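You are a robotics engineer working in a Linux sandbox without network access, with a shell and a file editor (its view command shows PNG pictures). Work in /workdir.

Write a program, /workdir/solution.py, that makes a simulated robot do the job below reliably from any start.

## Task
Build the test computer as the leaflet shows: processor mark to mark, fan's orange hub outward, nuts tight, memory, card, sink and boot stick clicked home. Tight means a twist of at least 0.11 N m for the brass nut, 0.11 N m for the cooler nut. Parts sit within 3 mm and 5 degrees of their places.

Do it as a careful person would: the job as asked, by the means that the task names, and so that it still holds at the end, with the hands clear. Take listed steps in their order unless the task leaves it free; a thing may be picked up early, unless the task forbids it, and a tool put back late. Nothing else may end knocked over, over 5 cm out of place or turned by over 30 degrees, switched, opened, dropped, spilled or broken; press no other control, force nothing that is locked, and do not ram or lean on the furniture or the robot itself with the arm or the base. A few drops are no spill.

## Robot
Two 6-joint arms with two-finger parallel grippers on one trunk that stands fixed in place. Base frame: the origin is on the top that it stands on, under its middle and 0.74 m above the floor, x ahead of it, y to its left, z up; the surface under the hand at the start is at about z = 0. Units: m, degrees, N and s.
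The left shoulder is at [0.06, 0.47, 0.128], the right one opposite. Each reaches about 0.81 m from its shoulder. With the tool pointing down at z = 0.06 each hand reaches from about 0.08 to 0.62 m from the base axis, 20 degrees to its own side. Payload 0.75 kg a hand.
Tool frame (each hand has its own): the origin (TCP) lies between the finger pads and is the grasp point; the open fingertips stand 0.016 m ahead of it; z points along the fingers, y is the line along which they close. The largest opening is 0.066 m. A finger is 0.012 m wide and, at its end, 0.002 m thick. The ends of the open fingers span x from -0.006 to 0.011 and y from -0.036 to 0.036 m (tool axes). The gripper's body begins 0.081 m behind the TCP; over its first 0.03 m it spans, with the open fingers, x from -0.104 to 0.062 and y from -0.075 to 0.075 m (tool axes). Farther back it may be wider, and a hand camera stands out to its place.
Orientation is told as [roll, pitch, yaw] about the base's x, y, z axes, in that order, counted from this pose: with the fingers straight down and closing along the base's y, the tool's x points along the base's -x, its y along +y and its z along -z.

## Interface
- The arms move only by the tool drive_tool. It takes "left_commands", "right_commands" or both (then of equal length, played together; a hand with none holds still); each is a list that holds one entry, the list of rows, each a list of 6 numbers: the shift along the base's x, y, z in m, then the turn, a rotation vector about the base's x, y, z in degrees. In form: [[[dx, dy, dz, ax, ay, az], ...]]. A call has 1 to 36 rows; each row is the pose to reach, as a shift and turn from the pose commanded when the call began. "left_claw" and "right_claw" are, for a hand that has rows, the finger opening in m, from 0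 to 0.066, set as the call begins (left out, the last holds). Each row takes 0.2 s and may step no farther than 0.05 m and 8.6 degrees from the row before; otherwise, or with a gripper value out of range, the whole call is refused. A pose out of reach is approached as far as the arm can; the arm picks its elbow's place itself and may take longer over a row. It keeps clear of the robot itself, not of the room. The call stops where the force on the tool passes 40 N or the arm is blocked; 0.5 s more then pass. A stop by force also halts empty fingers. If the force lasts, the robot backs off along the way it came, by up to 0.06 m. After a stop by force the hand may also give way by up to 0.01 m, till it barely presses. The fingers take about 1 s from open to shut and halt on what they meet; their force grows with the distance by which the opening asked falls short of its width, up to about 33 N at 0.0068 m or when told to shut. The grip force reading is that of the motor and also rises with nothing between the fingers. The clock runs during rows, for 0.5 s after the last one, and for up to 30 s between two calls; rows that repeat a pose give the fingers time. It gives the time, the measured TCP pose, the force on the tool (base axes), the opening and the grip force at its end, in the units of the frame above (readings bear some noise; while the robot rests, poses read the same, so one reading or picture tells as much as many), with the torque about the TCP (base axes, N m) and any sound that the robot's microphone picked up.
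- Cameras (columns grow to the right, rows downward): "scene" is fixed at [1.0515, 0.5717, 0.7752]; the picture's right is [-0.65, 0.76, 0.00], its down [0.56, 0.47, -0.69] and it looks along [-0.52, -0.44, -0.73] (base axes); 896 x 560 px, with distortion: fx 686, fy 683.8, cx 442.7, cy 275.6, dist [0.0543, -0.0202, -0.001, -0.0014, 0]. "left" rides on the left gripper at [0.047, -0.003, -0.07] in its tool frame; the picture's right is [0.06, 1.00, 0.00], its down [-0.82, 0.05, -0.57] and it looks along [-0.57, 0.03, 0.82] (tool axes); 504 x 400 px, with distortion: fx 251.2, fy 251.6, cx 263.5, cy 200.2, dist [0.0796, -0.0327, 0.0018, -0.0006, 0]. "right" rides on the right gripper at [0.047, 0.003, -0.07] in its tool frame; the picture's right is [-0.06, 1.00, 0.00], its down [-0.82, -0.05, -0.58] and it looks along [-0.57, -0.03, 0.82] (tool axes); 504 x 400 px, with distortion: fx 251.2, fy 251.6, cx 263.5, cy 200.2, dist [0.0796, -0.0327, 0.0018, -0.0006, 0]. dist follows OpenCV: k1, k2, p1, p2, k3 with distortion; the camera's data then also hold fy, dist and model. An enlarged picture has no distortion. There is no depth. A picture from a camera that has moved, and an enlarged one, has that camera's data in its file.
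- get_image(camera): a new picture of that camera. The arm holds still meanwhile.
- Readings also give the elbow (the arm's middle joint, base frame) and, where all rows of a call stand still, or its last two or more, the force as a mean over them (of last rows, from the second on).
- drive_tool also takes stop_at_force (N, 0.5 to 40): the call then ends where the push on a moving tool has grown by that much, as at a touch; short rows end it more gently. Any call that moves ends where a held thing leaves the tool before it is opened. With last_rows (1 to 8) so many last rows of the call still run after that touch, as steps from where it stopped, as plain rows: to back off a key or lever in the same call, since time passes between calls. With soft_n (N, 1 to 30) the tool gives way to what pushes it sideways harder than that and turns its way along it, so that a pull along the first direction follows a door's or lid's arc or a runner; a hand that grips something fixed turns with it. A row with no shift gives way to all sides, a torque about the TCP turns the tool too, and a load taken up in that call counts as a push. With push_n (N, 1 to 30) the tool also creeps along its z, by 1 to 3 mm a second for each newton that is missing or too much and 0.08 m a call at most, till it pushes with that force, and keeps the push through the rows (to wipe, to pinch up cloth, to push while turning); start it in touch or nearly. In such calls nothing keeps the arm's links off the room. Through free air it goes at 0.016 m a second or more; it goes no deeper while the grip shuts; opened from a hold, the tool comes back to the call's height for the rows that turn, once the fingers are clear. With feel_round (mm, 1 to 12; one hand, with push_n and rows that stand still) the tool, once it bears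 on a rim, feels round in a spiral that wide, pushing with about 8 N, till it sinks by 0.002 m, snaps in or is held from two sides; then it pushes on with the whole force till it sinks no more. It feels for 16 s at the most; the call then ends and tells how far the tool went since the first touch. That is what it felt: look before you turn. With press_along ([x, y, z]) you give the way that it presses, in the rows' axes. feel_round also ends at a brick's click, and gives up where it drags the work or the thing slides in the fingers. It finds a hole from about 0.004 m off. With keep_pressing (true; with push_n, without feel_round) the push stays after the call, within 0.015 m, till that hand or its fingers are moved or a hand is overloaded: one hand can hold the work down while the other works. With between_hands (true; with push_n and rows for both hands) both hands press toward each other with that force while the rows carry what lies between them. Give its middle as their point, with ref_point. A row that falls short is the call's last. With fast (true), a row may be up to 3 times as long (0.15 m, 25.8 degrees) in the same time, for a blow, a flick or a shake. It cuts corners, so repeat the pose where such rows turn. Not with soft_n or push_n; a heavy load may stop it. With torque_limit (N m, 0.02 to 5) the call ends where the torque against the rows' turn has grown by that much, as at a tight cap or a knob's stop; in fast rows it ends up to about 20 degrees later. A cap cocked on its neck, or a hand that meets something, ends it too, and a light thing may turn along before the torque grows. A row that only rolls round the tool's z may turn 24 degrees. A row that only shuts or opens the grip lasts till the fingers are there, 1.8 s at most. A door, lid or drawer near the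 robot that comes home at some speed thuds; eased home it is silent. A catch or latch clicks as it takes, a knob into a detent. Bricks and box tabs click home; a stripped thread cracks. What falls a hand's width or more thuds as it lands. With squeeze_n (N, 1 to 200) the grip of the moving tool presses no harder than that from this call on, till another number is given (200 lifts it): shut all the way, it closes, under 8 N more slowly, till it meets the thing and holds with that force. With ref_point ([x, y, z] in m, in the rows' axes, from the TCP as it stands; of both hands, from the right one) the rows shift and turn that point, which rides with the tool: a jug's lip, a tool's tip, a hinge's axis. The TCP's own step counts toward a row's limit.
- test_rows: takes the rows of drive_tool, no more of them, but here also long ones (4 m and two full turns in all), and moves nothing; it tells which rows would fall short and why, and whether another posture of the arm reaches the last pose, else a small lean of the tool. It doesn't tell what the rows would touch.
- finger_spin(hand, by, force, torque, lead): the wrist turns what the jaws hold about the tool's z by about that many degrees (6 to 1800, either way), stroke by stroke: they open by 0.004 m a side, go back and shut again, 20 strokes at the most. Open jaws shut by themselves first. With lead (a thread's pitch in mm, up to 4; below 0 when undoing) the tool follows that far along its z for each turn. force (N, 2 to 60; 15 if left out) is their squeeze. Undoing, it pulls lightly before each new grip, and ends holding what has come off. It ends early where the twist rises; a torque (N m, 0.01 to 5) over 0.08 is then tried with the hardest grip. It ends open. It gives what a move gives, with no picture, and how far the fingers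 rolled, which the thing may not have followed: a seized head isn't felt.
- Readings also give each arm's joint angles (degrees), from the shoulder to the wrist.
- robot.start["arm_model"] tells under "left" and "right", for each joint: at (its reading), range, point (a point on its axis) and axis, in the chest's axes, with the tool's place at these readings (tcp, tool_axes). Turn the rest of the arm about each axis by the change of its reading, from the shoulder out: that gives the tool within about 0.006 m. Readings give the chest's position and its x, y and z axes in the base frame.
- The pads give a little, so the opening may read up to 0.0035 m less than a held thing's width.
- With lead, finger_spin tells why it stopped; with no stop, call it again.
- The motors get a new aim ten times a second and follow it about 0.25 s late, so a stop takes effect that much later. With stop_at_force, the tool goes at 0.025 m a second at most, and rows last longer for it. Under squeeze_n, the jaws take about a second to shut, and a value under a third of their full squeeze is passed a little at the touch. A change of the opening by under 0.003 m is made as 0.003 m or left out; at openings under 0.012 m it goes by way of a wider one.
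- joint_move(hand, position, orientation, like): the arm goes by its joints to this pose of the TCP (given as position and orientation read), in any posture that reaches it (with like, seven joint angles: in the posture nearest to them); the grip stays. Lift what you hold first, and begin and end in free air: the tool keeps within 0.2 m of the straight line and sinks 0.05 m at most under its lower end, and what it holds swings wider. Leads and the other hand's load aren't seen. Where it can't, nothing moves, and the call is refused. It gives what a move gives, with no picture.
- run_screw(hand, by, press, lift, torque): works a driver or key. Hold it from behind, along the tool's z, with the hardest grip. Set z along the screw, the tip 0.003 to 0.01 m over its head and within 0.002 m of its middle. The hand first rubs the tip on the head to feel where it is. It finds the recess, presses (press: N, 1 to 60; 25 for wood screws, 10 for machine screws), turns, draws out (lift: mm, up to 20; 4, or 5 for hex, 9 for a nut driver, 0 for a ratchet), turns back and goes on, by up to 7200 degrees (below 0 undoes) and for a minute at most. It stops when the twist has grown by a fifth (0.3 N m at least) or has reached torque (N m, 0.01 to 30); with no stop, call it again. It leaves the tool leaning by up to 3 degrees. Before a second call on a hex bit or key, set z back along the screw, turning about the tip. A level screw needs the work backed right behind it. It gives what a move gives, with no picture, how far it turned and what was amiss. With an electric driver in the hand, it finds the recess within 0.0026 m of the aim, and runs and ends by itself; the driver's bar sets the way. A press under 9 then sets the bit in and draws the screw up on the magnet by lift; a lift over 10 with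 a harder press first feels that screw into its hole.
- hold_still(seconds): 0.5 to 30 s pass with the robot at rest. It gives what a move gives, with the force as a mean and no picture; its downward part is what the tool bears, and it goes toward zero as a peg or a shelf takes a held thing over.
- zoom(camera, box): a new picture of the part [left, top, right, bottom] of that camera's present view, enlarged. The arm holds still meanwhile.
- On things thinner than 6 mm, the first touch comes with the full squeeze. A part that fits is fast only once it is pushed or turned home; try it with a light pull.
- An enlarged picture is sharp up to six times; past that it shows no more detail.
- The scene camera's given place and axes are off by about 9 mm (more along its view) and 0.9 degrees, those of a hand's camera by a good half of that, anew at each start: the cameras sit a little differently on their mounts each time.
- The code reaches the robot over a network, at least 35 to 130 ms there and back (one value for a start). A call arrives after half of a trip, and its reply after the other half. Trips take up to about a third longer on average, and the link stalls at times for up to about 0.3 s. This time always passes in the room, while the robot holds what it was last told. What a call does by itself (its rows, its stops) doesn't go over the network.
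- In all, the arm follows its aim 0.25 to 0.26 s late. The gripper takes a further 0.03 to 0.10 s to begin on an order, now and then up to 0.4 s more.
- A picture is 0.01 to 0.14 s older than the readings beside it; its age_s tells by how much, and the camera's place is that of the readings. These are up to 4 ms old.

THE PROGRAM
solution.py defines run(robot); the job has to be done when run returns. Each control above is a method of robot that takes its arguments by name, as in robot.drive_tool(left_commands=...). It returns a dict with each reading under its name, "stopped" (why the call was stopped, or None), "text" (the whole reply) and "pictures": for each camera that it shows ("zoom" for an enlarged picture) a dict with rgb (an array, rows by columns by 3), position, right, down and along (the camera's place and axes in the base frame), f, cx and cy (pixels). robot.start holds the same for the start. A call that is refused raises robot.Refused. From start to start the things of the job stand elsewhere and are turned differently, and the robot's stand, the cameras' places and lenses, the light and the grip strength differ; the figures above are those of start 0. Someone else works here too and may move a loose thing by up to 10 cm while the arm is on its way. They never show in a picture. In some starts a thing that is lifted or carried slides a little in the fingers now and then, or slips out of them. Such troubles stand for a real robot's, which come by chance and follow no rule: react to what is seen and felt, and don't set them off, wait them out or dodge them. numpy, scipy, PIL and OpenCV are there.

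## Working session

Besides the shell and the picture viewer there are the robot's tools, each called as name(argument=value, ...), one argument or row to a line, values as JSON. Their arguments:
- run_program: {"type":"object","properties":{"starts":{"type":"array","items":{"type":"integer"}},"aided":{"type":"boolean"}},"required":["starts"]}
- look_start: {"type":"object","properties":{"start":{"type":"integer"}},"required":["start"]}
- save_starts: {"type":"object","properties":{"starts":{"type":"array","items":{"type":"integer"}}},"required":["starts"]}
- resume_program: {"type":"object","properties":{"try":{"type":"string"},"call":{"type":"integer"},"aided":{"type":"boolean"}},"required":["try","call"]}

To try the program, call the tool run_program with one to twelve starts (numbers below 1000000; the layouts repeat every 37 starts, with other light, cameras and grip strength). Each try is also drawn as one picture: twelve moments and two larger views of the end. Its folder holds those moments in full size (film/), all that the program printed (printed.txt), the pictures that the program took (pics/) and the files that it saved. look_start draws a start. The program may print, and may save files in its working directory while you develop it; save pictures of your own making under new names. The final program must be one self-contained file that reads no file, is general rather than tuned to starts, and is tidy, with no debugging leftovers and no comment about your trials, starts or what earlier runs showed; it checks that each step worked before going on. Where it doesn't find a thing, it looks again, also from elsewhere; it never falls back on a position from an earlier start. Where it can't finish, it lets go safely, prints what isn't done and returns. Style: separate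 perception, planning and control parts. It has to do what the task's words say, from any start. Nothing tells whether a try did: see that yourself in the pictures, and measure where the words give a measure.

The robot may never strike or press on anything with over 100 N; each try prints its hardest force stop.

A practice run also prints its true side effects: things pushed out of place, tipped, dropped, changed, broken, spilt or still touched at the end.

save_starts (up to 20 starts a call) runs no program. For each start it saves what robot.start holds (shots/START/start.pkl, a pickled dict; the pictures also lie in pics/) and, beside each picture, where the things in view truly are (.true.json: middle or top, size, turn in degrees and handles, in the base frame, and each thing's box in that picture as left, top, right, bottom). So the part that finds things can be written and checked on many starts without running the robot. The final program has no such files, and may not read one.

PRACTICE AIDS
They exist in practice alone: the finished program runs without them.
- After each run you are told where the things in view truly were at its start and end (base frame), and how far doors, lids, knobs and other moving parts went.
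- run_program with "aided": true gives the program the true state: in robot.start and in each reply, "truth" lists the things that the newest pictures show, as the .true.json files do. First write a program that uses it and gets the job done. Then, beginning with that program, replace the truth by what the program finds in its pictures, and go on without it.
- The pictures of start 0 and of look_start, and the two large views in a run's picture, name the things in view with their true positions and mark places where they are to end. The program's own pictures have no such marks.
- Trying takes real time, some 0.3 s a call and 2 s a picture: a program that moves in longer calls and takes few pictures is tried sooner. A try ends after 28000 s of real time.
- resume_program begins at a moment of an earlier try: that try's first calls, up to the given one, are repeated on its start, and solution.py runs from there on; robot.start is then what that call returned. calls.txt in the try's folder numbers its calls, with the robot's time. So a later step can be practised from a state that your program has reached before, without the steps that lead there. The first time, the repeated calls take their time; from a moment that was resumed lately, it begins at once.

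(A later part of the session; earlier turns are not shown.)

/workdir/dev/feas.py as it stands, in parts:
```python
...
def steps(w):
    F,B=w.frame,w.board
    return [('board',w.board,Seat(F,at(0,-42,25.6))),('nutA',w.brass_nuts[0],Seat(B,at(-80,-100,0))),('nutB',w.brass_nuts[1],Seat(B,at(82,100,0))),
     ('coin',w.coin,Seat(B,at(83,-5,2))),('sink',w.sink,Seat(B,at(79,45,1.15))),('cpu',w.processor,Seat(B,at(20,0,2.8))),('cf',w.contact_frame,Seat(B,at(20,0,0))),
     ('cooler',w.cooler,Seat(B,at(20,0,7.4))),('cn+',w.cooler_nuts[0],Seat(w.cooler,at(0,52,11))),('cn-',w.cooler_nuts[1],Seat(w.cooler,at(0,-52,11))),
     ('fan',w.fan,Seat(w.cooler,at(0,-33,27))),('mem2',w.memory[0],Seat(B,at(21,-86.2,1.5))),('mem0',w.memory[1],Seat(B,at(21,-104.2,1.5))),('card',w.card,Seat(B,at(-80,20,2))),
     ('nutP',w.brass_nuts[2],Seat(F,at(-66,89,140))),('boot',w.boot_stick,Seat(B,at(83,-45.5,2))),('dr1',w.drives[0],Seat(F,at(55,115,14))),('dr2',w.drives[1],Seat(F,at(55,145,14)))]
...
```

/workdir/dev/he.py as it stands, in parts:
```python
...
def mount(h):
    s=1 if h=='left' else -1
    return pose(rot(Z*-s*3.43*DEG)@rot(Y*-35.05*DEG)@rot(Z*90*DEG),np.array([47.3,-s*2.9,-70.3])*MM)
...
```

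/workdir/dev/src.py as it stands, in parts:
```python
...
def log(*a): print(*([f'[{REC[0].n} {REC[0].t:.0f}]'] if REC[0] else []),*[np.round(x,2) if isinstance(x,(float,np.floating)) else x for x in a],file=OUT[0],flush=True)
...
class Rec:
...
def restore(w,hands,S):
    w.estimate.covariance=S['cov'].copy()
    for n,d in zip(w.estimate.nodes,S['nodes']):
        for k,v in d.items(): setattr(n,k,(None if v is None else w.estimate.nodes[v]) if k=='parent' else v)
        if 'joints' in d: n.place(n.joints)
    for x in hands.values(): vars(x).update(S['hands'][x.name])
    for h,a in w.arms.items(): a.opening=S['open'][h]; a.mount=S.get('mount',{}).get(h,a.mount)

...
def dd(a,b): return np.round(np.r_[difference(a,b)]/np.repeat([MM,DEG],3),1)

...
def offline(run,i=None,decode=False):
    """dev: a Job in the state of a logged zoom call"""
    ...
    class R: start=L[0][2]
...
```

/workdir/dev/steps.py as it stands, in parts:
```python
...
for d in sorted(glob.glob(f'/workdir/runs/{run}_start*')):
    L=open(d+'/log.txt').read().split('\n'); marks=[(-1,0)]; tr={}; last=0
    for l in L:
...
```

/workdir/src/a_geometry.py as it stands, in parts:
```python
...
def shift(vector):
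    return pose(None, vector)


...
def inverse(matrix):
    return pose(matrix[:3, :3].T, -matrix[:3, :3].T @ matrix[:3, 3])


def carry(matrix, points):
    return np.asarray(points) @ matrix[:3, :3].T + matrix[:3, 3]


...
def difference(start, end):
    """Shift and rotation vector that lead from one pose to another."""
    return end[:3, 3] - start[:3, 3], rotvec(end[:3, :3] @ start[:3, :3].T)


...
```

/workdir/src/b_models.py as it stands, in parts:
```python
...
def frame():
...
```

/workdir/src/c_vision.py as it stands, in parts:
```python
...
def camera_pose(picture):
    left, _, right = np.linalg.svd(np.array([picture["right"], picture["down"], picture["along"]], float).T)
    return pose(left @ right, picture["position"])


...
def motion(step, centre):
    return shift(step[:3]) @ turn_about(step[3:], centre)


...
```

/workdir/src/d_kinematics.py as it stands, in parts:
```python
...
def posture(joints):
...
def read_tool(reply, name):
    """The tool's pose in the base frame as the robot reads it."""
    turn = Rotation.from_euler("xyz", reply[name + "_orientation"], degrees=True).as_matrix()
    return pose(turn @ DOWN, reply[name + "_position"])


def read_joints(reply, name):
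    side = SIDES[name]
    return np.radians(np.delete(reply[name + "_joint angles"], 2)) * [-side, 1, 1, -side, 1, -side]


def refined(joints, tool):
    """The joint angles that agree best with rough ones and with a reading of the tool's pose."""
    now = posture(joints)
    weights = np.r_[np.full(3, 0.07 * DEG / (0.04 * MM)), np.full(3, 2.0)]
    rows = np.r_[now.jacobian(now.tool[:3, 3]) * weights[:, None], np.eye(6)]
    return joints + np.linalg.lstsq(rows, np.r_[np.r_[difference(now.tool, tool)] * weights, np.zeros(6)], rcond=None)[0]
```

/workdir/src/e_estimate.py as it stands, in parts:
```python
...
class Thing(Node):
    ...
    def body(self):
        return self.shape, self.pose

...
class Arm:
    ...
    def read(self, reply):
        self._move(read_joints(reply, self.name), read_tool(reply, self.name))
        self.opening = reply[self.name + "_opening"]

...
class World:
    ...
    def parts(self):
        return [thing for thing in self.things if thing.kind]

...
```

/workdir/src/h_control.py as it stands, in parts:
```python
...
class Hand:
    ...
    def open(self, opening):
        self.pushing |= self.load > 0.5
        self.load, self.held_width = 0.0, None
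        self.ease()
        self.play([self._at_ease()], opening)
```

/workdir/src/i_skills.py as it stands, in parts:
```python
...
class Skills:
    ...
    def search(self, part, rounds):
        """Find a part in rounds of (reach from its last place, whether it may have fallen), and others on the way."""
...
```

```bash
cd /workdir; cat > /tmp/a.py <<'E'
from src import *
import re
for d in sorted(glob.glob('/workdir/runs/01[5-7]_start*')):
    run=d.split('/')[-1]; txt=open(d+'/log.txt').read()
    if not re.search(r'===== 1[123] ',txt): continue
    L,J,w=offline(run)
    for m in re.finditer(r'===== (1[123]) (.*?)(?======|\Z)',txt,re.S):
        st=int(m.group(1)); body=m.group(2)
        e=re.search(r'\[(\d+) \d+\] enter 0',body)
        if not e: continue
        i=int(e.group(1))
        while L[i][2].get('snap') is None: i-=1
        restore(w,J.skills.hands,L[i][2]['snap'])
        p=J.steps[st].parts[0]; g=inverse(p.local)
        lo=re.findall(r'lower .*?\[[^\]]*\] [\d.]+ (\[[^\]]*\])',body); pu=re.findall(r'push (\d+)',body)
        print(run,st,'pad',np.round(carry(g,PAD)/MM),'lean',round(np.degrees(np.arccos(-g[2,2]))),'stuck',body.count('STUCK'),'enter',body.count(' enter '),'lowers',len(lo),'last push',pu[-1:], 'snap' in body, re.sub(' +',' ',lo[-1]) if lo else '')
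E
./py /tmp/a.py
```

```text
015_start38 13 pad [15. 20. 76.] lean 22 stuck 0 enter 2 lowers 18 last push ['36'] True [ 0.6 -0.1 1.7 -0.1 0.3 0.1]
015_start44 11 pad [-49.  -0.  31.] lean 22 stuck 0 enter 1 lowers 2 last push ['16'] True [-1.7 -0.6 -4. -0.3 0.7 -0.3]
015_start44 12 pad [-49.   0.  29.] lean 23 stuck 0 enter 1 lowers 3 last push ['28'] True [-0.5 0.4 0.2 -0.4 0.9 -0. ]
015_start48 13 pad [15. 20. 93.] lean 15 stuck 0 enter 1 lowers 4 last push ['40'] True [-0.2 0. 0.2 -0.2 0. 0. ]
015_start49 11 pad [-51.  -0.  31.] lean 24 stuck 0 enter 1 lowers 2 last push ['48'] False [-0.2 -0.2 -0.5 -0.4 0.1 -0.1]
016_start149 11 pad [-50.  -0.  29.] lean 17 stuck 0 enter 1 lowers 2 last push ['32'] True [ 0.7 0.1 0.1 -0.7 -0.1 -0.2]
016_start149 12 pad [-52.  -0.  35.] lean 15 stuck 0 enter 1 lowers 2 last push ['40'] True [ 1. -0.4 0.4 0.1 -0.1 -0. ]
016_start149 13 pad [15. 19. 75.] lean 29 stuck 0 enter 1 lowers 5 last push ['32'] True [-0.8 -0.1 1.1 0.4 0.2 0. ]
016_start150 11 pad [-49.   0.  32.] lean 31 stuck 0 enter 1 lowers 2 last push ['28'] True [ 0.3 -1.3 0.4 -0.6 0.4 -0.4]
016_start150 12 pad [-49.   0.  33.] lean 23 stuck 0 enter 1 lowers 6 last push ['24'] True [ 0.1 -0.9 1. -0.6 0.4 -0.3]
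016_start150 13 pad [15. 20. 91.] lean 23 stuck 0 enter 2 lowers 23 last push ['40'] True [ 0.8 -0.7 0.9 -0.3 -0.1 0.1]
016_start152 11 pad [-51.  -0.  33.] lean 13 stuck 0 enter 1 lowers 3 last push ['32'] True [0.9 1.1 0.2 0.1 0.3 0.1]
016_start152 12 pad [30.  0. 33.] lean 14 stuck 0 enter 1 lowers 2 last push ['40'] True [ 0.3 -0. -0.3 0.1 0.4 0.1]
016_start152 13 pad [15. 19. 92.] lean 15 stuck 0 enter 1 lowers 2 last push ['32'] True [ 0.1 -0.1 1.3 -0.1 0.2 0.1]
016_start153 11 pad [-50.  -0.  25.] lean 16 stuck 0 enter 1 lowers 2 last push ['36'] True [-1.7 -0.2 -0.8 -0.3 0.2 -0. ]
016_start153 12 pad [29.  0. 34.] lean 15 stuck 0 enter 1 lowers 2 last push ['28'] True [-0.6 0.1 -1. -0. 0.7 0. ]
016_start153 13 pad [15. 20. 92.] lean 15 stuck 0 enter 1 lowers 4 last push ['36'] True [-1. -1.4 0.4 -0.8 0.1 0.1]
016_start154 11 pad [-1.  0. 26.] lean 7 stuck 1 enter 22 lowers 314 last push ['48'] False [-0.3 1.1 5.1 0.4 -0.2 -0. ]
016_start155 11 pad [-0.  0. 27.] lean 7 stuck 0 enter 1 lowers 6 last push ['20'] True [0.1 0. 1.4 0.4 0.2 0. ]
016_start155 12 pad [-29.  -0.  32.] lean 24 stuck 0 enter 1 lowers 7 last push ['8'] False [ 0.1 0.4 1.8 -0.1 -0.1 -0.1]
016_start158 11 pad [-51.  -0.  33.] lean 30 stuck 0 enter 1 lowers 2 last push ['32'] True [ 0.1 0.7 -0. -0.5 0.5 -0.2]
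016_start158 12 pad [-50.  -0.  33.] lean 23 stuck 0 enter 1 lowers 2 last push ['20'] True [-0. 0.4 0.2 -0.6 0.2 -0.1]
016_start158 13 pad [15. 20. 93.] lean 8 stuck 0 enter 1 lowers 5 last push ['40'] True [-0.8 -0.4 1. -0.2 0.5 0.1]
016_start164 11 pad [-51.  -0.  26.] lean 16 stuck 0 enter 1 lowers 2 last push ['20'] True [ 1.2 -0.1 0.7 0. 0. -0.2]
016_start164 12 pad [-51.  -0.  31.] lean 17 stuck 0 enter 1 lowers 6 last push ['16'] True [ 1.1 0.1 1.2 -0.1 -0.4 0.1]
016_start164 13 pad [15. 20. 93.] lean 15 stuck 0 enter 1 lowers 2 last push ['36'] True [ 0.8 -0.3 1.2 -0.3 0.3 0.1]
016_start166 11 pad [-51.  -0.  32.] lean 16 stuck 0 enter 1 lowers 2 last push ['16'] True [ 1.1 0.2 0.5 0.3 -0.3 -0.1]
016_start166 12 pad [53.  0. 31.] lean 9 stuck 0 enter 1 lowers 2 last push ['24'] True [ 0.4 -0.3 0.6 -0.4 -0. -0.1]
016_start166 13 pad [15. 20. 92.] lean 15 stuck 0 enter 1 lowers 2 last push ['40'] True [ 0.6 -0.1 1.6 0. -0.1 0.1]
017_start191 11 pad [-1.  0. 34.] lean 9 stuck 0 enter 1 lowers 2 last push ['28'] True [ 1. 0.5 -0.4 0.1 -0.2 -0.1]
017_start191 12 pad [-51.  -0.  34.] lean 17 stuck 9 enter 22 lowers 186 last push ['48'] False [ 0.3 -2.3 2.2 -0.3 0.3 -0.5]
017_start192 11 pad [-50.   0.  32.] lean 22 stuck 9 enter 15 lowers 60 last push ['48'] True [-0.2 0.6 -1.5 -0.4 0.1 0. ]
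017_start192 12 pad [-51.  -0.  34.] lean 14 stuck 2 enter 2 lowers 5 last push ['48'] False [ 1.5 -0.4 0.4 -0.3 -0.3 0.1]
017_start194 11 pad [-49.  -0.  28.] lean 15 stuck 0 enter 1 lowers 2 last push ['20'] True [-1.3 -0.3 -2. -0.8 0.7 0. ]
017_start195 13 pad [15. 19. 92.] lean 8 stuck 0 enter 1 lowers 6 last push ['44'] True [-1. 0.3 0.4 -0.4 0.3 -0. ]
```

```bash
cd /workdir; cat src/f_eyes.py | sed -n 1,125p
```

```text
# ======================================================================================
# Perception: taking pictures and finding the things in them
# ======================================================================================

JOSTLED = spread((0.5, 0.5, 0.05), (0.02, 0.02, 0.2))
SHOVED = spread((45, 45, 0.05), (0.02, 0.02, 8))
ASTRAY = spread((3, 3, 2), (4, 4, 6))
TUMBLED = spread((4, 4, 4), (9, 9, 10))
TILTS = np.array([0 * X] + [rot(Z * turn * DEG) @ X * tilt * DEG for tilt in (8, 18, 30, 45) for turn in range(0, 360, 45)])
BENCH_LOW, BENCH_HIGH = np.array([-0.33, -0.56]), np.array([0.22, 0.56])


def first_look(robot):
    """The readings and the pictures once the arms have come to rest."""
    readings = robot.hold_still(seconds=2)
    return {**readings, "pictures": {name: robot.get_image(camera=name)["pictures"][name] for name in ("scene", *SIDES)}}


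class Eyes:
    """Takes pictures and lets them correct the estimate."""

    def __init__(self, robot, world, start):
        self.robot, self.world, self.estimate = robot, world, world.estimate
        cameras = {"scene": world.scene, **{name: arm.camera for name, arm in world.arms.items()}}
        self.plain = {name: View(start["pictures"][name], camera) for name, camera in cameras.items()}

    def view(self, name, points=None, closest=6.0):
        """A picture from the scene camera or a hand's, enlarged on some points if they are given."""
        plain = self.plain[name]
        size, middle = plain.size, plain.size / 2
        if points is not None:
            plain.pose = plain.camera.pose
            pixels = plain.project(points)[0]
            size = plain.size * np.clip(1.1 * (np.ptp(pixels, axis=0) / plain.size).max(), 1 / closest, 1)
            middle = np.clip((pixels.min(axis=0) + pixels.max(axis=0)) / 2, size / 2, plain.size - size / 2)
        box = np.round(np.r_[middle - size / 2, middle + size / 2]).astype(int).tolist()
        for _ in range(3):
            picture = self.robot.zoom(camera=name, box=box)["pictures"]["zoom"]
            crept = 0 if name == "scene" else self.world.arms[name].read_camera(picture)
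            note("crept", crept / MM) if crept > 0.6 * MM else None
            if crept < 1.2 * MM:
                break
        return View(picture, plain.camera)

    def close_up(self, name, shape, places, margin=0.025):
        corners = np.concatenate([carry(place, shape.corners) for place in places])
        return self.view(name, np.concatenate([corners + margin * way for way in (X, -X, Y, -Y)]))

    def occluders(self, view, things):
        bodies = self.world.bodies(things) + [(PLINTH, arm.shoulder.pose) for arm in self.world.arms.values()]
        for arm in self.world.arms.values():
            own = view.camera is arm.camera
            bodies += hand_bodies(arm.tool.pose, arm.opening)[:4] if own else arm.bodies()
        return bodies

    def match(self, view, root, things, effort=1):
        view.pose = view.camera.pose
        trace = tracer(view, [thing.body for thing in things], self.occluders(view, things))
        points = trace(at(), 8, 100).points
        centre = points.mean(axis=0) if len(points) else root.pose[:3, 3]
        return fit(view, trace, centre, self.estimate.doubt(root, view.camera, centre), effort)

    def measure(self, view, root, things=None, slack=None, effort=1, least=0.45):
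        """Fit things that hang together with root, which may have moved by slack. Tells whether they were seen."""
        things = self.world.family(root) if things is None else things
        if slack is not None:
            self.estimate.loosen(root, slack)
        found = self.match(view, root, things, effort)
        seen = found.count >= 25 and found.support >= least and found.surprise < 7
        note("measure", view, root, things, found, seen)
        if seen:
            self.estimate.update(root, view.camera, found)
        elif slack is not None:
            self.estimate.loosen(root, -slack)
        view.pose = view.camera.pose
        return seen

    def measure_fingers(self, view, arm, effort=1):
        """Learn where the camera sits on the hand from the fingers in its picture."""
        view.pose, centre = arm.camera.pose, arm.tool.pose[:3, 3]
        found = fit(view, finger_tracer(view, arm.tool.pose, arm.opening), centre,
                    self.estimate.doubt(arm.tool, arm.camera, centre), effort)
        note("fingers", view, arm.tool, [], found, found.support > 0.6)
        if found.support > 0.6:
            found.information /= 4
            self.estimate.update(arm.tool, arm.camera, found)
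        return found.support > 0.6

    def fixtures(self, without=()):
        """The trays and what stands untouched in their holders."""
        world = self.world
        return [world.table] + [thing for thing in world.things[2:]
                                if thing.known and thing.parent is world.table and thing not in without and not thing.moved]

    def bearings(self, view, base, part):
        """Fit what is round a part's place on a base. Tells whether that was seen."""
        world = self.world
        if base is world.table:
            return self.measure(view, base, self.fixtures([part]))
        on_frame = [thing for thing in world.family(world.frame) if thing is not part]
        on_board = [thing for thing in on_frame if world.board in thing.lineage()]
        seen = bool(on_board) and self.measure(view, world.board, on_board)
        if base is world.frame:
            self.estimate.loosen(world.board, JOSTLED * bool(on_board))
            seen |= self.measure(view, base, [thing for thing in on_frame if thing not in on_board])
        return seen

    def inspect(self, camera, part, base, slack=None, places=(), effort=1, least=0.45):
        """One picture of a part, of other places for it and of what is round them. Tells what of it was seen."""
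        view = self.close_up(camera, part.shape, (part.pose, *places), 0.025 if effort < 5 else 0.06)
        placed = base is not None and self.bearings(view, base, part)
        return placed, self.measure(view, part, slack=slack, effort=effort, least=least)

    def find_frame(self):
        """Find the frame anew in the scene camera's view, even if it has been moved."""
        frame = self.world.frame
        view = self.close_up("scene", frame.shape, [frame.pose], 0.06)
        return any(self.measure(view, frame, slack=slack, effort=effort, least=0.5) for slack, effort in ((16 * JOSTLED, 3), (SHOVED, 12)))

    def confirm(self, camera, part, slack=World.RESTING):
        """Whether a part that no hand holds is seen about where it is thought to be."""
        self.estimate.loosen(self.world.frame, JOSTLED)
        return self.inspect(camera, part, part.parent, slack)[1] or self.inspect(camera, part, part.parent, ASTRAY, effort=3)[1]

    def guesses(self, clues, part, near, reach, fallen):
```

```bash
cd /workdir; cat > /tmp/a.py <<'E'
from src import *
L,J,w=offline('017_start191')
p=J.steps[12].parts[0]; seat=J.steps[12].seat
for i in range(374,486):
    n,k,r=L[i]
    if n=='zoom':
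        restore(w,J.skills.hands,r['snap']); print(i,k['camera'],'est before',dd(seat.pose,p.pose),'frame',dd(at(),w.frame.pose)[[0,1,5]],'inhand',dd(at(),inverse(p.local)@shift(PAD))[:3])
    elif i<410: print(i,n,np.round(r['right_joint angles'],2),np.round(np.array(r['right_position'])*1e3,1),r['right_force'])
E
./py /tmp/a.py
```

```text
374 drive_tool [  45.4   22.2    0.    86.9  -13.4   59.5 -130.1] [ 434.3 -146.9   93.4] [0.3, 0.8, 2.2]
375 right est before [ 0.2  1.  18.7 -0.1 -0.   0. ] frame [-28.4  14.4   0.1] inhand [-50.1  -0.2  34.9]
376 right est before [ 0.2 -0.6 18.9 -0.3  0.  -0. ] frame [-28.4  14.4   0.1] inhand [-50.1  -0.2  34.9]
377 scene est before [ 0.7  0.1 19.1  0.1  0.1 -0.3] frame [-28.5  14.1   0. ] inhand [-50.2  -0.2  34.9]
378 joint_move [  46.8   22.3    0.    89.6  -17.4   56.3 -126.3] [ 431.7 -146.    82.6] [4.8, 4.6, 0.6]
379 joint_move [  46.8   22.3    0.    89.8  -17.5   56.2 -126.4] [ 432.1 -146.5   82.2] [1.1, 0.8, -1.8]
380 right est before [-0.1  0.8  8.5 -0.3  0.5  0.1] frame [-28.6  14.4   0.1] inhand [-50.7  -0.1  34. ]
381 right est before [-0.1 -1.5  8.6 -0.7  0.5  0. ] frame [-28.6  14.4   0.1] inhand [-50.7  -0.1  34. ]
382 scene est before [ 0.4 -1.4  8.9 -0.7  0.4 -0.1] frame [-28.7  14.2   0.1] inhand [-50.9  -0.2  33.7]
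383 joint_move [  46.7   22.2    0.    90.4  -17.7   55.1 -126.1] [ 432.8 -146.8   79.8] [4.3, 5.5, 2.6]
384 joint_move [  46.7   21.8    0.    90.9  -17.5   55.1 -126.1] [ 431.  -148.1   80.5] [5.9, 6.2, -1.1]
385 joint_move [  46.7   21.9    0.    90.9  -17.5   54.7 -126.1] [ 431.4 -147.3   79.8] [-2.1, -3.0, 3.0]
386 joint_move [  46.7   22.3    0.    90.9  -17.7   54.6 -125.6] [ 432.1 -147.5   76.8] [-5.7, -5.3, 10.8]
387 joint_move [  46.7   22.3    0.    90.8  -17.7   54.6 -125.6] [ 432.2 -147.4   76.8] [-7.2, -5.9, 8.7]
388 joint_move [  46.8   22.3    0.    90.9  -17.9   54.7 -125.3] [ 431.9 -147.3   76.9] [7.2, 5.2, 5.1]
389 joint_move [  46.8   22.3    0.    90.9  -17.8   54.7 -125.4] [ 431.7 -147.1   76.8] [5.1, 3.1, 6.1]
390 joint_move [  46.9   22.5    0.    90.9  -17.5   54.3 -126. ] [ 431.1 -145.3   75. ] [0.4, -1.1, 2.4]
391 joint_move [  46.8   22.7    0.    90.9  -17.5   54.2 -126. ] [ 430.9 -145.5   72.7] [8.0, 10.7, -2.9]
392 joint_move [  46.9   22.7    0.    91.   -17.6   54.2 -125.8] [ 430.9 -145.6   72.7] [3.4, 3.2, -1.7]
393 joint_move [  46.9   22.9    0.    90.9  -17.5   54.3 -126. ] [ 430.6 -145.4   71.4] [-2.3, 0.3, 11.9]
394 joint_move [  46.9   23.1    0.    90.5  -17.5   54.8 -126. ] [ 430.7 -145.2   71.3] [-3.7, -3.6, 14.3]
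395 joint_move [  46.9   23.2    0.    90.4  -17.5   55.  -126. ] [ 430.7 -145.1   71.2] [-3.8, -2.8, 15.3]
396 joint_move [  46.9   23.3    0.    90.3  -17.5   55.1 -126. ] [ 430.7 -145.1   71.2] [-3.7, -2.7, 18.8]
397 joint_move [  46.9   23.3    0.    90.2  -17.4   55.1 -126.1] [ 430.7 -145.1   71.2] [-2.5, -2.4, 21.8]
398 joint_move [  46.9   23.3    0.    90.2  -17.3   55.2 -126.4] [ 430.7 -145.2   71.1] [-1.8, -2.0, 24.1]
399 joint_move [  46.8   23.4    0.    90.   -17.1   55.5 -126.2] [ 430.8 -145.2   71. ] [-3.1, -5.3, 26.9]
400 joint_move [  46.7   23.5    0.    89.9  -16.7   55.6 -126.2] [ 430.9 -145.4   71. ] [-0.9, -1.1, 26.0]
401 joint_move [  46.5   23.5    0.    89.8  -16.3   55.6 -126.7] [ 430.9 -145.7   70.9] [0.0, 0.7, 29.9]
402 joint_move [  46.4   23.5    0.    89.8  -16.    55.6 -126.7] [ 431.  -145.7   70.9] [1.9, -0.1, 32.9]
403 joint_move [  46.3   23.5    0.    89.8  -15.7   55.6 -127. ] [ 431.  -145.9   70.8] [5.1, 3.8, 36.7]
404 joint_move [  46.3   23.4    0.    89.7  -15.7   55.7 -127.1] [ 431.1 -145.9   71.4] [-0.7, -1.2, 1.3]
405 right est before [-1.8  1.5 -2.9  0.   1.8 -0.3] frame [-28.6  14.4   0.1] inhand [-51.   -0.1  33.4]
406 right est before [-2.  -0.2 -2.8 -0.3  1.8 -0.4] frame [-28.6  14.4   0.1] inhand [-51.   -0.1  33.4]
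407 scene est before [ 0.3  0.5  0.5 -0.  -0.4  0.1] frame [-28.7  14.3   0.1] inhand [-51.9  -0.1  31.9]
408 joint_move [  46.    23.4    0.    87.9  -14.8   59.  -128.2] [ 430.7 -148.6   78.9] [-3.8, -2.8, -2.1]
409 right est before [-0.5 -1.   8.  -0.3 -0.3 -0.2] frame [-28.6  14.4   0.1] inhand [-52.   -0.1  31.9]
410 right est before [-0.8 -2.7  8.3 -0.6 -0.3 -0.2] frame [-28.6  14.4   0.1] inhand [-52.   -0.1  31.9]
411 scene est before [-1.5 -2.7  7.7 -0.8  1.5 -0.2] frame [-28.7  14.3   0.1] inhand [-52.1  -0.1  31. ]
428 right est before [-0.5 -0.1  7.3  0.3  0.1  0.2] frame [-28.7  14.4   0.1] inhand [-52.2  -0.1  30.9]
429 right est before [-0.6 -1.7  7.1  0.   0.2  0.1] frame [-28.7  14.4   0.1] inhand [-52.2  -0.1  30.9]
430 scene est before [-1.5 -1.6  5.9 -0.2  1.2  0.2] frame [-28.3  14.2  -0. ] inhand [-51.9  -0.2  31.4]
454 right est before [-1.1  1.5 -1.4  0.4  1.7  0.1] frame [-28.7  14.5   0.1] inhand [-51.9  -0.1  31.7]
455 right est before [-1.4 -0.3 -1.4  0.1  1.8 -0. ] frame [-28.7  14.5   0.1] inhand [-51.9  -0.1  31.7]
456 scene est before [ 0.8  0.   2.2  0.2 -1.3 -0. ] frame [-28.8  14.3   0.1] inhand [-52.2  -0.1  30.8]
458 right est before [-0.4  1.   9.2  0.4 -0.7  0.2] frame [-28.7  14.5   0.1] inhand [-52.2  -0.2  30.9]
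459 right est before [-0.6 -0.9  9.2  0.1 -0.6  0.1] frame [-28.7  14.5   0.1] inhand [-52.2  -0.2  30.9]
460 scene est before [ 4.6 -1.  11.3 -0.  -2.9  0.2] frame [-28.7  14.5   0.1] inhand [-56.3  -0.2  31.3]
481 right est before [-0.9 -3.1 -2.8  0.   1.5 -1.1] frame [-28.8  14.5   0.1] inhand [-56.3  -0.2  30.6]
482 right est before [-1.1 -4.9 -2.7 -0.2  1.5 -1.2] frame [-28.8  14.5   0.1] inhand [-56.3  -0.2  30.6]
483 scene est before [ 2.8 -5.6 -0.2 -0.4 -0.3 -1.7] frame [-28.9  14.4   0.2] inhand [-59.1  -0.2  30.2]
485 right est before [ 2.2 -0.6 11.1  0.2 -0.9 -0.1] frame [-28.7  14.6   0.2] inhand [-59.   -0.2  30.2]
```

```bash
cd /workdir; sed -n 75,190p src/e_estimate.py; for r in runs/01[67]_start*; do echo $r $(grep -c crept $r/log.txt) $(grep crept $r/log.txt | awk '{s+=$4; if($4>1.2)n++} END{print n+0}') $(grep -c " #.* \(left\|right\) " $r/log.txt); done
```

```text
        return node

    def loosen(self, node, doubt):
        self.covariance[node.errors, node.errors] += doubt

    def fade(self, node, share):
        self.covariance[node.errors] *= share
        self.covariance[:, node.errors] *= share

    def attach(self, node, parent, local, doubt):
        node.parent, node.local = parent, local
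        self.fade(node, 0)
        self.loosen(node, doubt)

    def rows(self, node, reference, centre):
        rows = np.zeros((6, len(self.covariance)))
        for sign, end in ((1, node), (-1, reference)):
            for link in end.lineage():
                rows[:, link.errors] += sign * link.effect(centre)
        return rows

    def doubt(self, node, reference, centre):
        """The covariance of one node's pose as seen from another."""
        rows = self.rows(node, reference, centre)
        return rows @ self.covariance @ rows.T + spread(0.02, 0.01)

    def update(self, node, reference, found):
        """Take in a fit of node that was made, under the present doubt, in pictures from reference."""
        rows = self.rows(node, reference, found.centre)
        cross = self.covariance @ rows.T
        prior = rows @ cross + spread(0.02, 0.01)
        information = np.linalg.solve(np.eye(6) + found.information @ spread(0.1, 0.06), found.information)
        errors = cross @ np.linalg.solve(prior, found.step)
        self.covariance -= cross @ np.linalg.solve(np.eye(6) + information @ prior, information) @ cross.T
        self.covariance = (self.covariance + self.covariance.T) / 2
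        for each in self.nodes:
            each.correct(errors[each.errors])


def restated(doubt, axes, centre=np.zeros(3)):
    """A covariance about centre and along axes, both given in a node's frame, as one of the node's errors."""
    change = np.block([[axes, np.cross(axes.T, -centre).T], [np.zeros((3, 3)), axes]])
    return change @ doubt @ change.T


class Arm:
    """What is believed about one arm, its hand and its camera."""
    WOBBLE = spread(0.7, 0.15)

    def __init__(self, name, estimate, stand, start):
        self.name, self.estimate, self.side = name, estimate, SIDES[name]
        self.nominal = shift(SHOULDER * [1, self.side, 1])
        self.shoulder = estimate.add(Node(stand, self.nominal), spread((3, 3, 1.5), (0.2, 0.2, 0.1)))
        self.linkage = estimate.add(Linkage(self.shoulder), np.diag(np.radians([1.2, 0.5, 0.6, 3, 1.3, 2.7]) ** 2))
        self.tool = estimate.add(Node(self.linkage, at()), self.WOBBLE)
        self.mount = inverse(read_tool(start, name)) @ camera_pose(start["pictures"][name])
        self.camera = estimate.add(Node(self.tool, self.mount), spread((4, 4, 6.5), 0.4))
        self.opening, self.tried = WIDEST, []
        self.read(start)

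    @property
    def joints(self):
        return self.linkage.joints

    def read(self, reply):
        self._move(read_joints(reply, self.name), read_tool(reply, self.name))
        self.opening = reply[self.name + "_opening"]

    def read_camera(self, picture):
        """The arm may creep on after a call, which the place of its camera shows. Tells by how much it has."""
        before = self.tool.pose[:3, 3]
        self._move(self.joints, camera_pose(picture) @ inverse(self.mount))
        return np.linalg.norm(self.tool.pose[:3, 3] - before)

    def _move(self, joints, tool):
        """Take in new readings. What the joint offsets don't explain changes as the arm moves."""
        joints = refined(joints, inverse(self.nominal) @ tool)
        travel = np.linalg.norm(joints - self.joints)
        if travel > 0.1 * DEG:
            share = np.exp(-travel / (40 * DEG))
            self.estimate.fade(self.tool, share)
            self.estimate.loosen(self.tool, (1 - share ** 2) * self.WOBBLE + spread(0.1, 0.03))
            self.tool.local = between(at(), self.tool.local, share)
        self.linkage.place(joints)

    def joints_for(self, tools):
        """The joint readings at which the tool truly has these poses, and the arm's stretch there."""
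        joints, stretch = solve(inverse(self.shoulder.pose) @ tools @ inverse(self.tool.local))
        return joints - self.linkage.offsets, stretch

    def links_at(self, joints):
        base = self.shoulder.pose
        upper, fore, tool = posture(joints + self.linkage.offsets).links
        return base @ upper, base @ fore, base @ tool @ self.tool.local

    def bodies(self, joints=None):
        *links, tool = self.links_at(self.joints if joints is None else joints)
        return hand_bodies(tool, self.opening) + list(zip(LINKS, links))


class World:
    """The arms, the scene camera and the kit. The trays' place on the table is the frame of reference."""
    RESTING = spread((0.5, 0.5, 0.15), (0.4, 0.4, 0.7))

    def __init__(self, start):
        self.estimate = estimate = Estimate()
        self.table = estimate.add(Thing("trays", trays(), None, at()), spread(0, 0))
        self.stand = estimate.add(Node(self.table, at(-470)), spread((70, 70, 3), (0.2, 0.2, 2)))
        self.scene = estimate.add(Node(self.stand, camera_pose(start["pictures"]["scene"])), spread(9, 0.7))
        self.arms = {name: Arm(name, estimate, self.stand, start) for name in SIDES}
        self.things = [self.table]
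        self.leaflet = self._add("leaflet", leaflet(), at())
        self.frame = self._add("frame", frame(), at(), doubt=spread((1, 1, 0.1), (0.05, 0.05, 0.4)))
        self.board = self._part("main board", BOARD, at(67, -320, 19.6))
        self.brass_nuts = [self._part("brass nut", BRASS_NUT) for _ in range(3)]
        self.cooler_nuts = [self._part("cooler nut", COOLER_NUT) for _ in range(2)]
runs/016_start148 179 93 385
runs/016_start149 134 75 321
runs/016_start150 108 33 297
runs/016_start151 79 27 127
runs/016_start152 116 40 293
runs/016_start153 140 86 318
runs/016_start154 119 60 299
runs/016_start155 152 111 296
runs/016_start158 129 40 318
runs/016_start162 135 45 344
runs/016_start164 152 71 379
runs/016_start166 132 59 358
runs/017_start185 20 9 106
runs/017_start186 34 17 93
runs/017_start188 47 18 93
runs/017_start191 90 60 175
runs/017_start192 93 17 183
runs/017_start194 46 38 96
runs/017_start195 46 20 98
runs/017_start199 57 21 123
runs/017_start201 56 36 123
runs/017_start202 44 28 100
runs/017_start203 43 3 120
runs/017_start236 60 19 141
```

```bash
cd /workdir; grep -n -A9 "^def read_tool\|^def read_joints\|^def camera_pose\|^def refined" src/*.py | cut -d- -f3- | cut -c1-150; cat > /tmp/a.py <<'E'
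from src import *
L,J,w=offline('017_start191')
last=None
for i,(n,k,r) in enumerate(L):
    if 'right_position' in r: last=r; ln=n
    if n=='zoom' and k['camera']=='right' and (i<120 or 300<i<440):
        p=r['pictures']['zoom']; T=read_tool(last,'right'); C=camera_pose(p)@inverse(w.arms['right'].mount)
        j0=refined(read_joints(last,'right'),inverse(w.arms['right'].nominal)@T); j1=refined(j0,inverse(w.arms['right'].nominal)@C)
        print(i,ln,dd(T,C),'tool',dd(at(),inverse(T)@C),'dj',np.round((j1-j0)/DEG,2),'j',np.round(j0/DEG), p.get('age_s'))
print(p.keys(), p['position'],p['right'],last['right_position'],last['right_orientation'])
E
./py /tmp/a.py
```

```text
src/c_vision.py:57:def camera_pose(picture):
    left, _, right = np.linalg.svd(np.array([picture["right"], picture["down"], picture["along"]], float).T)
    return pose(left @ right, picture["position"])


def tone(rgb):
    """Colours on a scale on which a change of light is nearly a constant offset."""
    return np.log(np.asarray(rgb, np.float32) + 25)



src/d_kinematics.py:63:def read_tool(reply, name):
    """The tool's pose in the base frame as the robot reads it."""
    turn = Rotation.from_euler("xyz", reply[name + "_orientation"], degrees=True).as_matrix()
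    return pose(turn @ DOWN, reply[name + "_position"])


src/d_kinematics.py:69:def read_joints(reply, name):
    side = SIDES[name]
    return np.radians(np.delete(reply[name + "_joint angles"], 2)) * [-side, 1, 1, -side, 1, -side]


src/d_kinematics.py:74:def refined(joints, tool):
    """The joint angles that agree best with rough ones and with a reading of the tool's pose."""
    now = posture(joints)
    weights = np.r_[np.full(3, 0.07 * DEG / (0.04 * MM)), np.full(3, 2.0)]
    rows = np.r_[now.jacobian(now.tool[:3, 3]) * weights[:, None], np.eye(6)]
    return joints + np.linalg.lstsq(rows, np.r_[np.r_[difference(now.tool, tool)] * weights, np.zeros(6)], rcond=None)[0]
31 drive_tool [-0.4 -0.3  0.2 -0.1  0.2  0. ] tool [ 0.4  0.3 -0.3 -0.1  0.1 -0. ] dj [ 0.   -0.03 -0.01 -0.04  0.15 -0.04] j [ 17.  10.  82.  -9.  77. -59.] 0.024
33 drive_tool [-0.7 -0.8 -0.1 -0.4  0.   0. ] tool [ 0.1  1.  -0.3 -0.2  0.2 -0.2] dj [ 0.04 -0.07  0.1  -0.18  0.21 -0.05] j [ 35.  18.  87. -24.  54. -91.] 0.037
34 drive_tool [-0.6 -0.9 -0.1 -0.4  0.   0.1] tool [ 0.2  1.  -0.2 -0.2  0.2 -0.2] dj [ 0.04 -0.05  0.09 -0.2   0.2  -0.07] j [ 35.  18.  87. -24.  54. -91.] 0.04
36 drive_tool [ 0.4 -0.5 -0.1 -0.  -0.2 -0.1] tool [-0.5  0.2 -0.2 -0.2 -0.1 -0. ] dj [-0.02 -0.05  0.09 -0.12 -0.09  0.02] j [ 45.  45.  62.  40.  58. 101.] 0.019
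53 drive_tool [ 0.5 -0.7  0.6 -0.  -0.2 -0.1] tool [-0.3  0.3 -1.  -0.2 -0.1 -0.1] dj [-0.03 -0.14  0.1  -0.17 -0.04  0.01] j [ 48.  44.  62.  37.  58. 106.] 0.015
55 drive_tool [-0.1 -0.9 -1.3 -0.   0.   0. ] tool [-1.3 -0.2  0.9  0.  -0.  -0. ] dj [-0.07  0.07  0.09 -0.08 -0.05 -0.08] j [ 8. 38. 64. 21. 75. 93.] 0.022
56 drive_tool [-0.4 -0.8 -2.1 -0.1  0.1  0.1] tool [-1.5 -0.5  1.6  0.1 -0.1 -0. ] dj [-0.05  0.13  0.14 -0.07 -0.04 -0.11] j [ 8. 38. 64. 21. 75. 93.] 0.016
64 drive_tool [ 0.1 -1.2  0.2 -0.2 -0.2 -0.1] tool [-1.1  0.1 -0.6 -0.2 -0.2 -0. ] dj [-0.07 -0.09  0.09 -0.17 -0.07 -0.01] j [ 8. 40. 64. 21. 74. 92.] 0.029
66 drive_tool [ 0.4 -0.8 -0.  -0.2 -0.2 -0.1] tool [-0.8  0.4 -0.3 -0.3 -0.2 -0. ] dj [-0.02 -0.07  0.1  -0.23 -0.04  0.06] j [ 41.  47.  52.  16.  67. 125.] 0.02
69 joint_move [ 0.3 -0.9  0.1 -0.1 -0.2 -0.1] tool [-0.8  0.3 -0.4 -0.2 -0.1  0. ] dj [-0.03 -0.1   0.13 -0.2  -0.04  0.05] j [ 41.  47.  52.  16.  66. 125.] 0.041
83 drive_tool [ 0.6 -1.  -0.1 -0.2 -0.2 -0.1] tool [-0.9  0.6 -0.3 -0.3 -0.2 -0. ] dj [-0.04 -0.06  0.08 -0.24 -0.03  0.02] j [ 41.  46.  49.  16.  70. 127.] 0.024
84 drive_tool [ 0.6 -1.   0.  -0.2 -0.2 -0.1] tool [-0.9  0.6 -0.4 -0.3 -0.2 -0. ] dj [-0.04 -0.06  0.08 -0.24 -0.02  0.02] j [ 41.  46.  49.  16.  70. 127.] 0.017
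307 drive_tool [ 0.5 -0.6  0.8 -0.  -0.2 -0.1] tool [-0.5  0.9 -0.3 -0.2 -0.  -0.1] dj [-0.06 -0.05 -0.03 -0.08  0.03 -0.06] j [ 61.   5.  88. -41.  38. 156.] 0.031
308 drive_tool [ 0.5 -0.5  0.9  0.  -0.2 -0. ] tool [-0.5  1.  -0.3 -0.2 -0.  -0. ] dj [-0.06 -0.06 -0.04 -0.07  0.01 -0.05] j [ 61.   5.  88. -41.  38. 156.] 0.025
311 joint_move [ 0.6 -0.6  0.7 -0.1 -0.1  0. ] tool [-0.6  1.  -0.2 -0.1 -0.  -0.2] dj [-0.07 -0.05 -0.02 -0.11  0.02 -0.12] j [ 60.   8.  86. -42.  36. 158.] 0.026
312 joint_move [ 0.5 -0.6  0.6 -0.2 -0.1  0.1] tool [-0.6  0.8 -0.2 -0.  -0.  -0.2] dj [-0.06 -0.05 -0.   -0.09  0.02 -0.14] j [ 60.   8.  86. -42.  36. 158.] 0.019
320 drive_tool [ 0.7 -0.8  1.  -0.1 -0.1 -0. ] tool [-0.7  1.2 -0.3 -0.1 -0.1 -0.1] dj [-0.08 -0.07 -0.04 -0.1   0.05 -0.07] j [ 59.  11.  84. -42.  34. 157.] 0.023
321 drive_tool [ 0.7 -0.8  1.  -0.1 -0.1 -0. ] tool [-0.7  1.2 -0.3 -0.1 -0.1 -0.1] dj [-0.08 -0.07 -0.04 -0.1   0.05 -0.07] j [ 59.  11.  84. -42.  34. 157.] 0.016
324 drive_tool [ 0.2 -0.  -0.1  0.1  0.   0.1] tool [-0.2 -0.   0.1 -0.1  0.  -0.1] dj [-0.03  0.02 -0.02  0.04 -0.03 -0.07] j [41. 36. 64. -8. 72. 42.] 0.048
327 joint_move [ 0.2  0.   0.3 -0.  -0.   0. ] tool [-0.3  0.  -0.2  0.  -0.  -0. ] dj [-0.01 -0.01 -0.04 -0.   -0.   -0.04] j [41. 36. 65. -8. 71. 42.] 0.038
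359 drive_tool [ 0.5 -0.9  0.4 -0.2 -0.2 -0. ] tool [-0.9  0.6 -0.1 -0.2 -0.1 -0.2] dj [-0.04 -0.06  0.07 -0.18  0.05 -0.07] j [ 63.  10.  82. -38.  56. 159.] 0.021
361 joint_move [ 0.6 -0.9  0.5 -0.1 -0.2  0.1] tool [-0.9  0.8 -0.1 -0.2 -0.  -0.2] dj [-0.06 -0.08  0.07 -0.17  0.02 -0.1 ] j [ 61.  12.  82. -38.  54. 159.] 0.033
362 joint_move [ 0.7 -0.7  0.2 -0.1 -0.2  0.1] tool [-0.8  0.6  0.2 -0.2 -0.  -0.2] dj [-0.07 -0.03  0.06 -0.16 -0.01 -0.1 ] j [ 61.  12.  82. -38.  54. 159.] 0.037
370 drive_tool [ 0.4 -1.2  0.6 -0.1 -0.2  0. ] tool [-1.1  0.7 -0.4 -0.2 -0.1 -0.2] dj [-0.06 -0.13  0.1  -0.16  0.06 -0.08] j [ 60.  15.  81. -38.  52. 159.] 0.037
371 drive_tool [ 0.4 -1.2  0.6 -0.1 -0.2  0. ] tool [-1.1  0.7 -0.4 -0.2 -0.1 -0.2] dj [-0.06 -0.13  0.1  -0.16  0.06 -0.08] j [ 60.  15.  81. -38.  52. 159.] 0.02
375 drive_tool [-0.3 -1.   0.2 -0.4 -0.1 -0. ] tool [-0.2  1.  -0.2 -0.4  0.1 -0.1] dj [ 0.02 -0.06  0.08 -0.22  0.18  0.05] j [  45.   22.   87.  -13.   59. -130.] 0.04
376 drive_tool [-0.3 -1.   0.1 -0.4 -0.1 -0. ] tool [-0.2  1.  -0.2 -0.3  0.1 -0.1] dj [ 0.02 -0.07  0.08 -0.22  0.17  0.05] j [  45.   22.   87.  -13.   59. -130.] 0.034
380 joint_move [-0.2 -1.7  0.1 -0.4 -0.1 -0.1] tool [-0.1  1.7 -0.2 -0.4  0.1 -0.1] dj [-0.03 -0.1   0.14 -0.23  0.21  0.03] j [  47.   22.   90.  -17.   56. -126.] 0.023
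381 joint_move [-0.1 -1.8  0.1 -0.4 -0.1 -0.1] tool [-0.1  1.8 -0.1 -0.4  0.1 -0. ] dj [-0.05 -0.11  0.15 -0.23  0.21  0.03] j [  47.   22.   90.  -17.   56. -126.] 0.04
405 joint_move [-0.4 -1.1  0.1 -0.4 -0.1  0. ] tool [-0.3  1.1 -0.2 -0.3  0.1 -0.1] dj [ 0.03 -0.07  0.12 -0.24  0.18  0.04] j [  46.   23.   90.  -16.   56. -127.] 0.037
406 joint_move [-0.4 -1.1  0.1 -0.4 -0.1  0. ] tool [-0.3  1.1 -0.2 -0.3  0.1 -0.1] dj [ 0.03 -0.07  0.12 -0.24  0.18  0.04] j [  46.   23.   90.  -16.   56. -127.] 0.02
409 joint_move [-0.5 -1.1  0.3 -0.4 -0.  -0. ] tool [-0.4  1.1 -0.4 -0.4  0.  -0.1] dj [ 0.04 -0.09  0.09 -0.23  0.23  0.05] j [  46.   23.   88.  -15.   59. -128.] 0.018
410 joint_move [-0.5 -1.   0.4 -0.4 -0.   0. ] tool [-0.4  1.  -0.5 -0.4  0.  -0.1] dj [ 0.05 -0.09  0.08 -0.23  0.24  0.02] j [  46.   23.   88.  -15.   59. -128.] 0.045
428 joint_move [-0.2 -1.  -0.2 -0.3 -0.1 -0.1] tool [-0.3  1.   0.2 -0.4  0.1 -0. ] dj [ 0.01 -0.02  0.08 -0.2   0.16  0.08] j [  46.   23.   89.  -14.   58. -129.] 0.02
429 joint_move [-0.2 -1.  -0.1 -0.3 -0.1 -0.1] tool [-0.3  1.   0.1 -0.4  0.1 -0. ] dj [ 0.01 -0.03  0.07 -0.19  0.17  0.08] j [  46.   23.   89.  -14.   58. -129.] 0.023
dict_keys(['position', 'right', 'down', 'along', 'f', 'cx', 'cy', 'age_s', 'rgb']) [ 0.46 -0.15  0.16] [-0.04 -1.    0.01] [0.4147, -0.1498, 0.0726] [2.0, -0.4, -179.2]
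```

```bash
cd /workdir; cat > /tmp/a.py <<'E'
from src import *
from scipy.optimize import least_squares
for run in ('017_start191','017_start192','016_start155','016_start150'):
  L,J,w=offline(run)
  for h in ('left','right'):
    a=w.arms[h]; D=[]; P=[]
    for i,(n,k,r) in enumerate(L):
        if 'right_position' in r:
            last=r; D.append(np.r_[difference(a.nominal@posture(read_joints(r,h)).tool,read_tool(r,h))]/np.repeat([MM,DEG],3))
        if n=='zoom' and k['camera']==h: P.append((read_tool(last,h),a.nominal@posture(read_joints(last,h)).tool,camera_pose(r['pictures']['zoom'])))
    D=np.array(D); print(run,h,'tool-FK mean',D.mean(0),'sd',D.std(0))
    for which in (0,1):
        def res(x):
            M=a.mount@motion(x[:6]*np.repeat([MM,DEG],3),np.zeros(3)); out=[]
            for p in P:
                T=p[which]; T=motion(x[6:]*np.repeat([MM,DEG],3),T[:3,3])@T
                out.append(np.r_[difference(T,p[2]@inverse(M))]/np.repeat([MM,DEG*.2],3))
            return np.concatenate(out)
        f=least_squares(res,np.zeros(12),loss='soft_l1',f_scale=.2); R=res(f.x).reshape(-1,6)*[1,1,1,.2,.2,.2]
        print('    cam vs',('tool','FK')[which],'B',f.x[6:],'mad',np.median(abs(R),0),'n>0.5mm',(np.linalg.norm(R[:,:3],axis=1)>.5).sum(),'>1',(np.linalg.norm(R[:,:3],axis=1)>1).sum(),'of',len(R))
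E
./py /tmp/a.py
```

```text
017_start191 left tool-FK mean [ 0.18  0.02  0.16 -0.01 -0.09  0.04] sd [0.24 0.16 0.25 0.04 0.08 0.05]
    cam vs tool B [-0.7  -0.03  0.32 -0.16 -0.02  0.  ] mad [0.14 0.12 0.25 0.04 0.03 0.04] n>0.5mm 14 >1 2 of 41
    cam vs FK B [-0.69 -0.04  0.29 -0.16 -0.03  0.  ] mad [0.15 0.23 0.43 0.04 0.04 0.03] n>0.5mm 30 >1 12 of 41
017_start191 right tool-FK mean [-0.04  0.02 -0.05  0.    0.03 -0.04] sd [0.25 0.26 0.31 0.05 0.06 0.05]
    cam vs tool B [-0.18 -0.65  0.58 -0.17 -0.02 -0.01] mad [0.13 0.11 0.11 0.03 0.02 0.03] n>0.5mm 22 >1 6 of 121
    cam vs FK B [-0.3  -0.59  0.54 -0.18 -0.01  0.03] mad [0.16 0.16 0.26 0.03 0.03 0.03] n>0.5mm 38 >1 9 of 121
017_start192 left tool-FK mean [ 0.04 -0.03  0.02 -0.02 -0.03  0.06] sd [0.21 0.21 0.25 0.05 0.06 0.06]
    cam vs tool B [-0.43 -0.74  0.26  0.04 -0.    0.02] mad [0.14 0.1  0.2  0.03 0.02 0.03] n>0.5mm 10 >1 3 of 46
    cam vs FK B [-0.45 -0.77  0.12  0.05  0.01  0.  ] mad [0.23 0.21 0.23 0.02 0.03 0.04] n>0.5mm 24 >1 4 of 46
017_start192 right tool-FK mean [-0.   -0.    0.01  0.    0.01 -0.05] sd [0.25 0.24 0.31 0.05 0.07 0.05]
    cam vs tool B [ 0.36 -0.31  0.59  0.04  0.01  0.05] mad [0.12 0.14 0.15 0.03 0.02 0.02] n>0.5mm 21 >1 6 of 83
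    cam vs FK B [ 0.38 -0.29  0.58  0.04  0.    0.07] mad [0.22 0.22 0.29 0.04 0.03 0.04] n>0.5mm 40 >1 9 of 83
016_start155 left tool-FK mean [ 0.04 -0.04 -0.04 -0.01 -0.01  0.04] sd [0.23 0.25 0.32 0.05 0.06 0.05]
    cam vs tool B [ 0.93 -0.88  0.38 -0.12 -0.05 -0.08] mad [0.14 0.14 0.24 0.03 0.03 0.03] n>0.5mm 44 >1 8 of 131
    cam vs FK B [ 0.9  -0.94  0.3  -0.12 -0.03 -0.07] mad [0.19 0.24 0.35 0.03 0.04 0.03] n>0.5mm 80 >1 14 of 131
016_start155 right tool-FK mean [ 0.12  0.01  0.02 -0.01 -0.03 -0.04] sd [0.25 0.22 0.31 0.05 0.07 0.05]
    cam vs tool B [ 0.64  0.23  0.9  -0.12 -0.04 -0.08] mad [0.16 0.13 0.17 0.03 0.03 0.04] n>0.5mm 35 >1 8 of 147
    cam vs FK B [ 0.55  0.23  0.8  -0.13 -0.04 -0.05] mad [0.26 0.18 0.25 0.05 0.03 0.04] n>0.5mm 84 >1 15 of 147
016_start150 left tool-FK mean [ 0.04 -0.    0.02 -0.01 -0.02  0.04] sd [0.23 0.22 0.29 0.05 0.06 0.05]
    cam vs tool B [ 0.66  0.3   0.18  0.03  0.08 -0.02] mad [0.15 0.15 0.24 0.03 0.03 0.04] n>0.5mm 43 >1 14 of 131
    cam vs FK B [ 0.63  0.26  0.24  0.02  0.09 -0.02] mad [0.2  0.22 0.29 0.03 0.04 0.04] n>0.5mm 69 >1 20 of 131
016_start150 right tool-FK mean [ 0.02  0.01 -0.03  0.   -0.   -0.06] sd [0.2  0.21 0.26 0.05 0.05 0.05]
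    cam vs tool B [-0.23  0.5   0.59  0.01  0.08  0.02] mad [0.1  0.15 0.15 0.03 0.03 0.04] n>0.5mm 11 >1 2 of 59
    cam vs FK B [-0.24  0.52  0.67  0.01  0.1  -0.01] mad [0.25 0.2  0.27 0.04 0.03 0.05] n>0.5mm 31 >1 4 of 59
```

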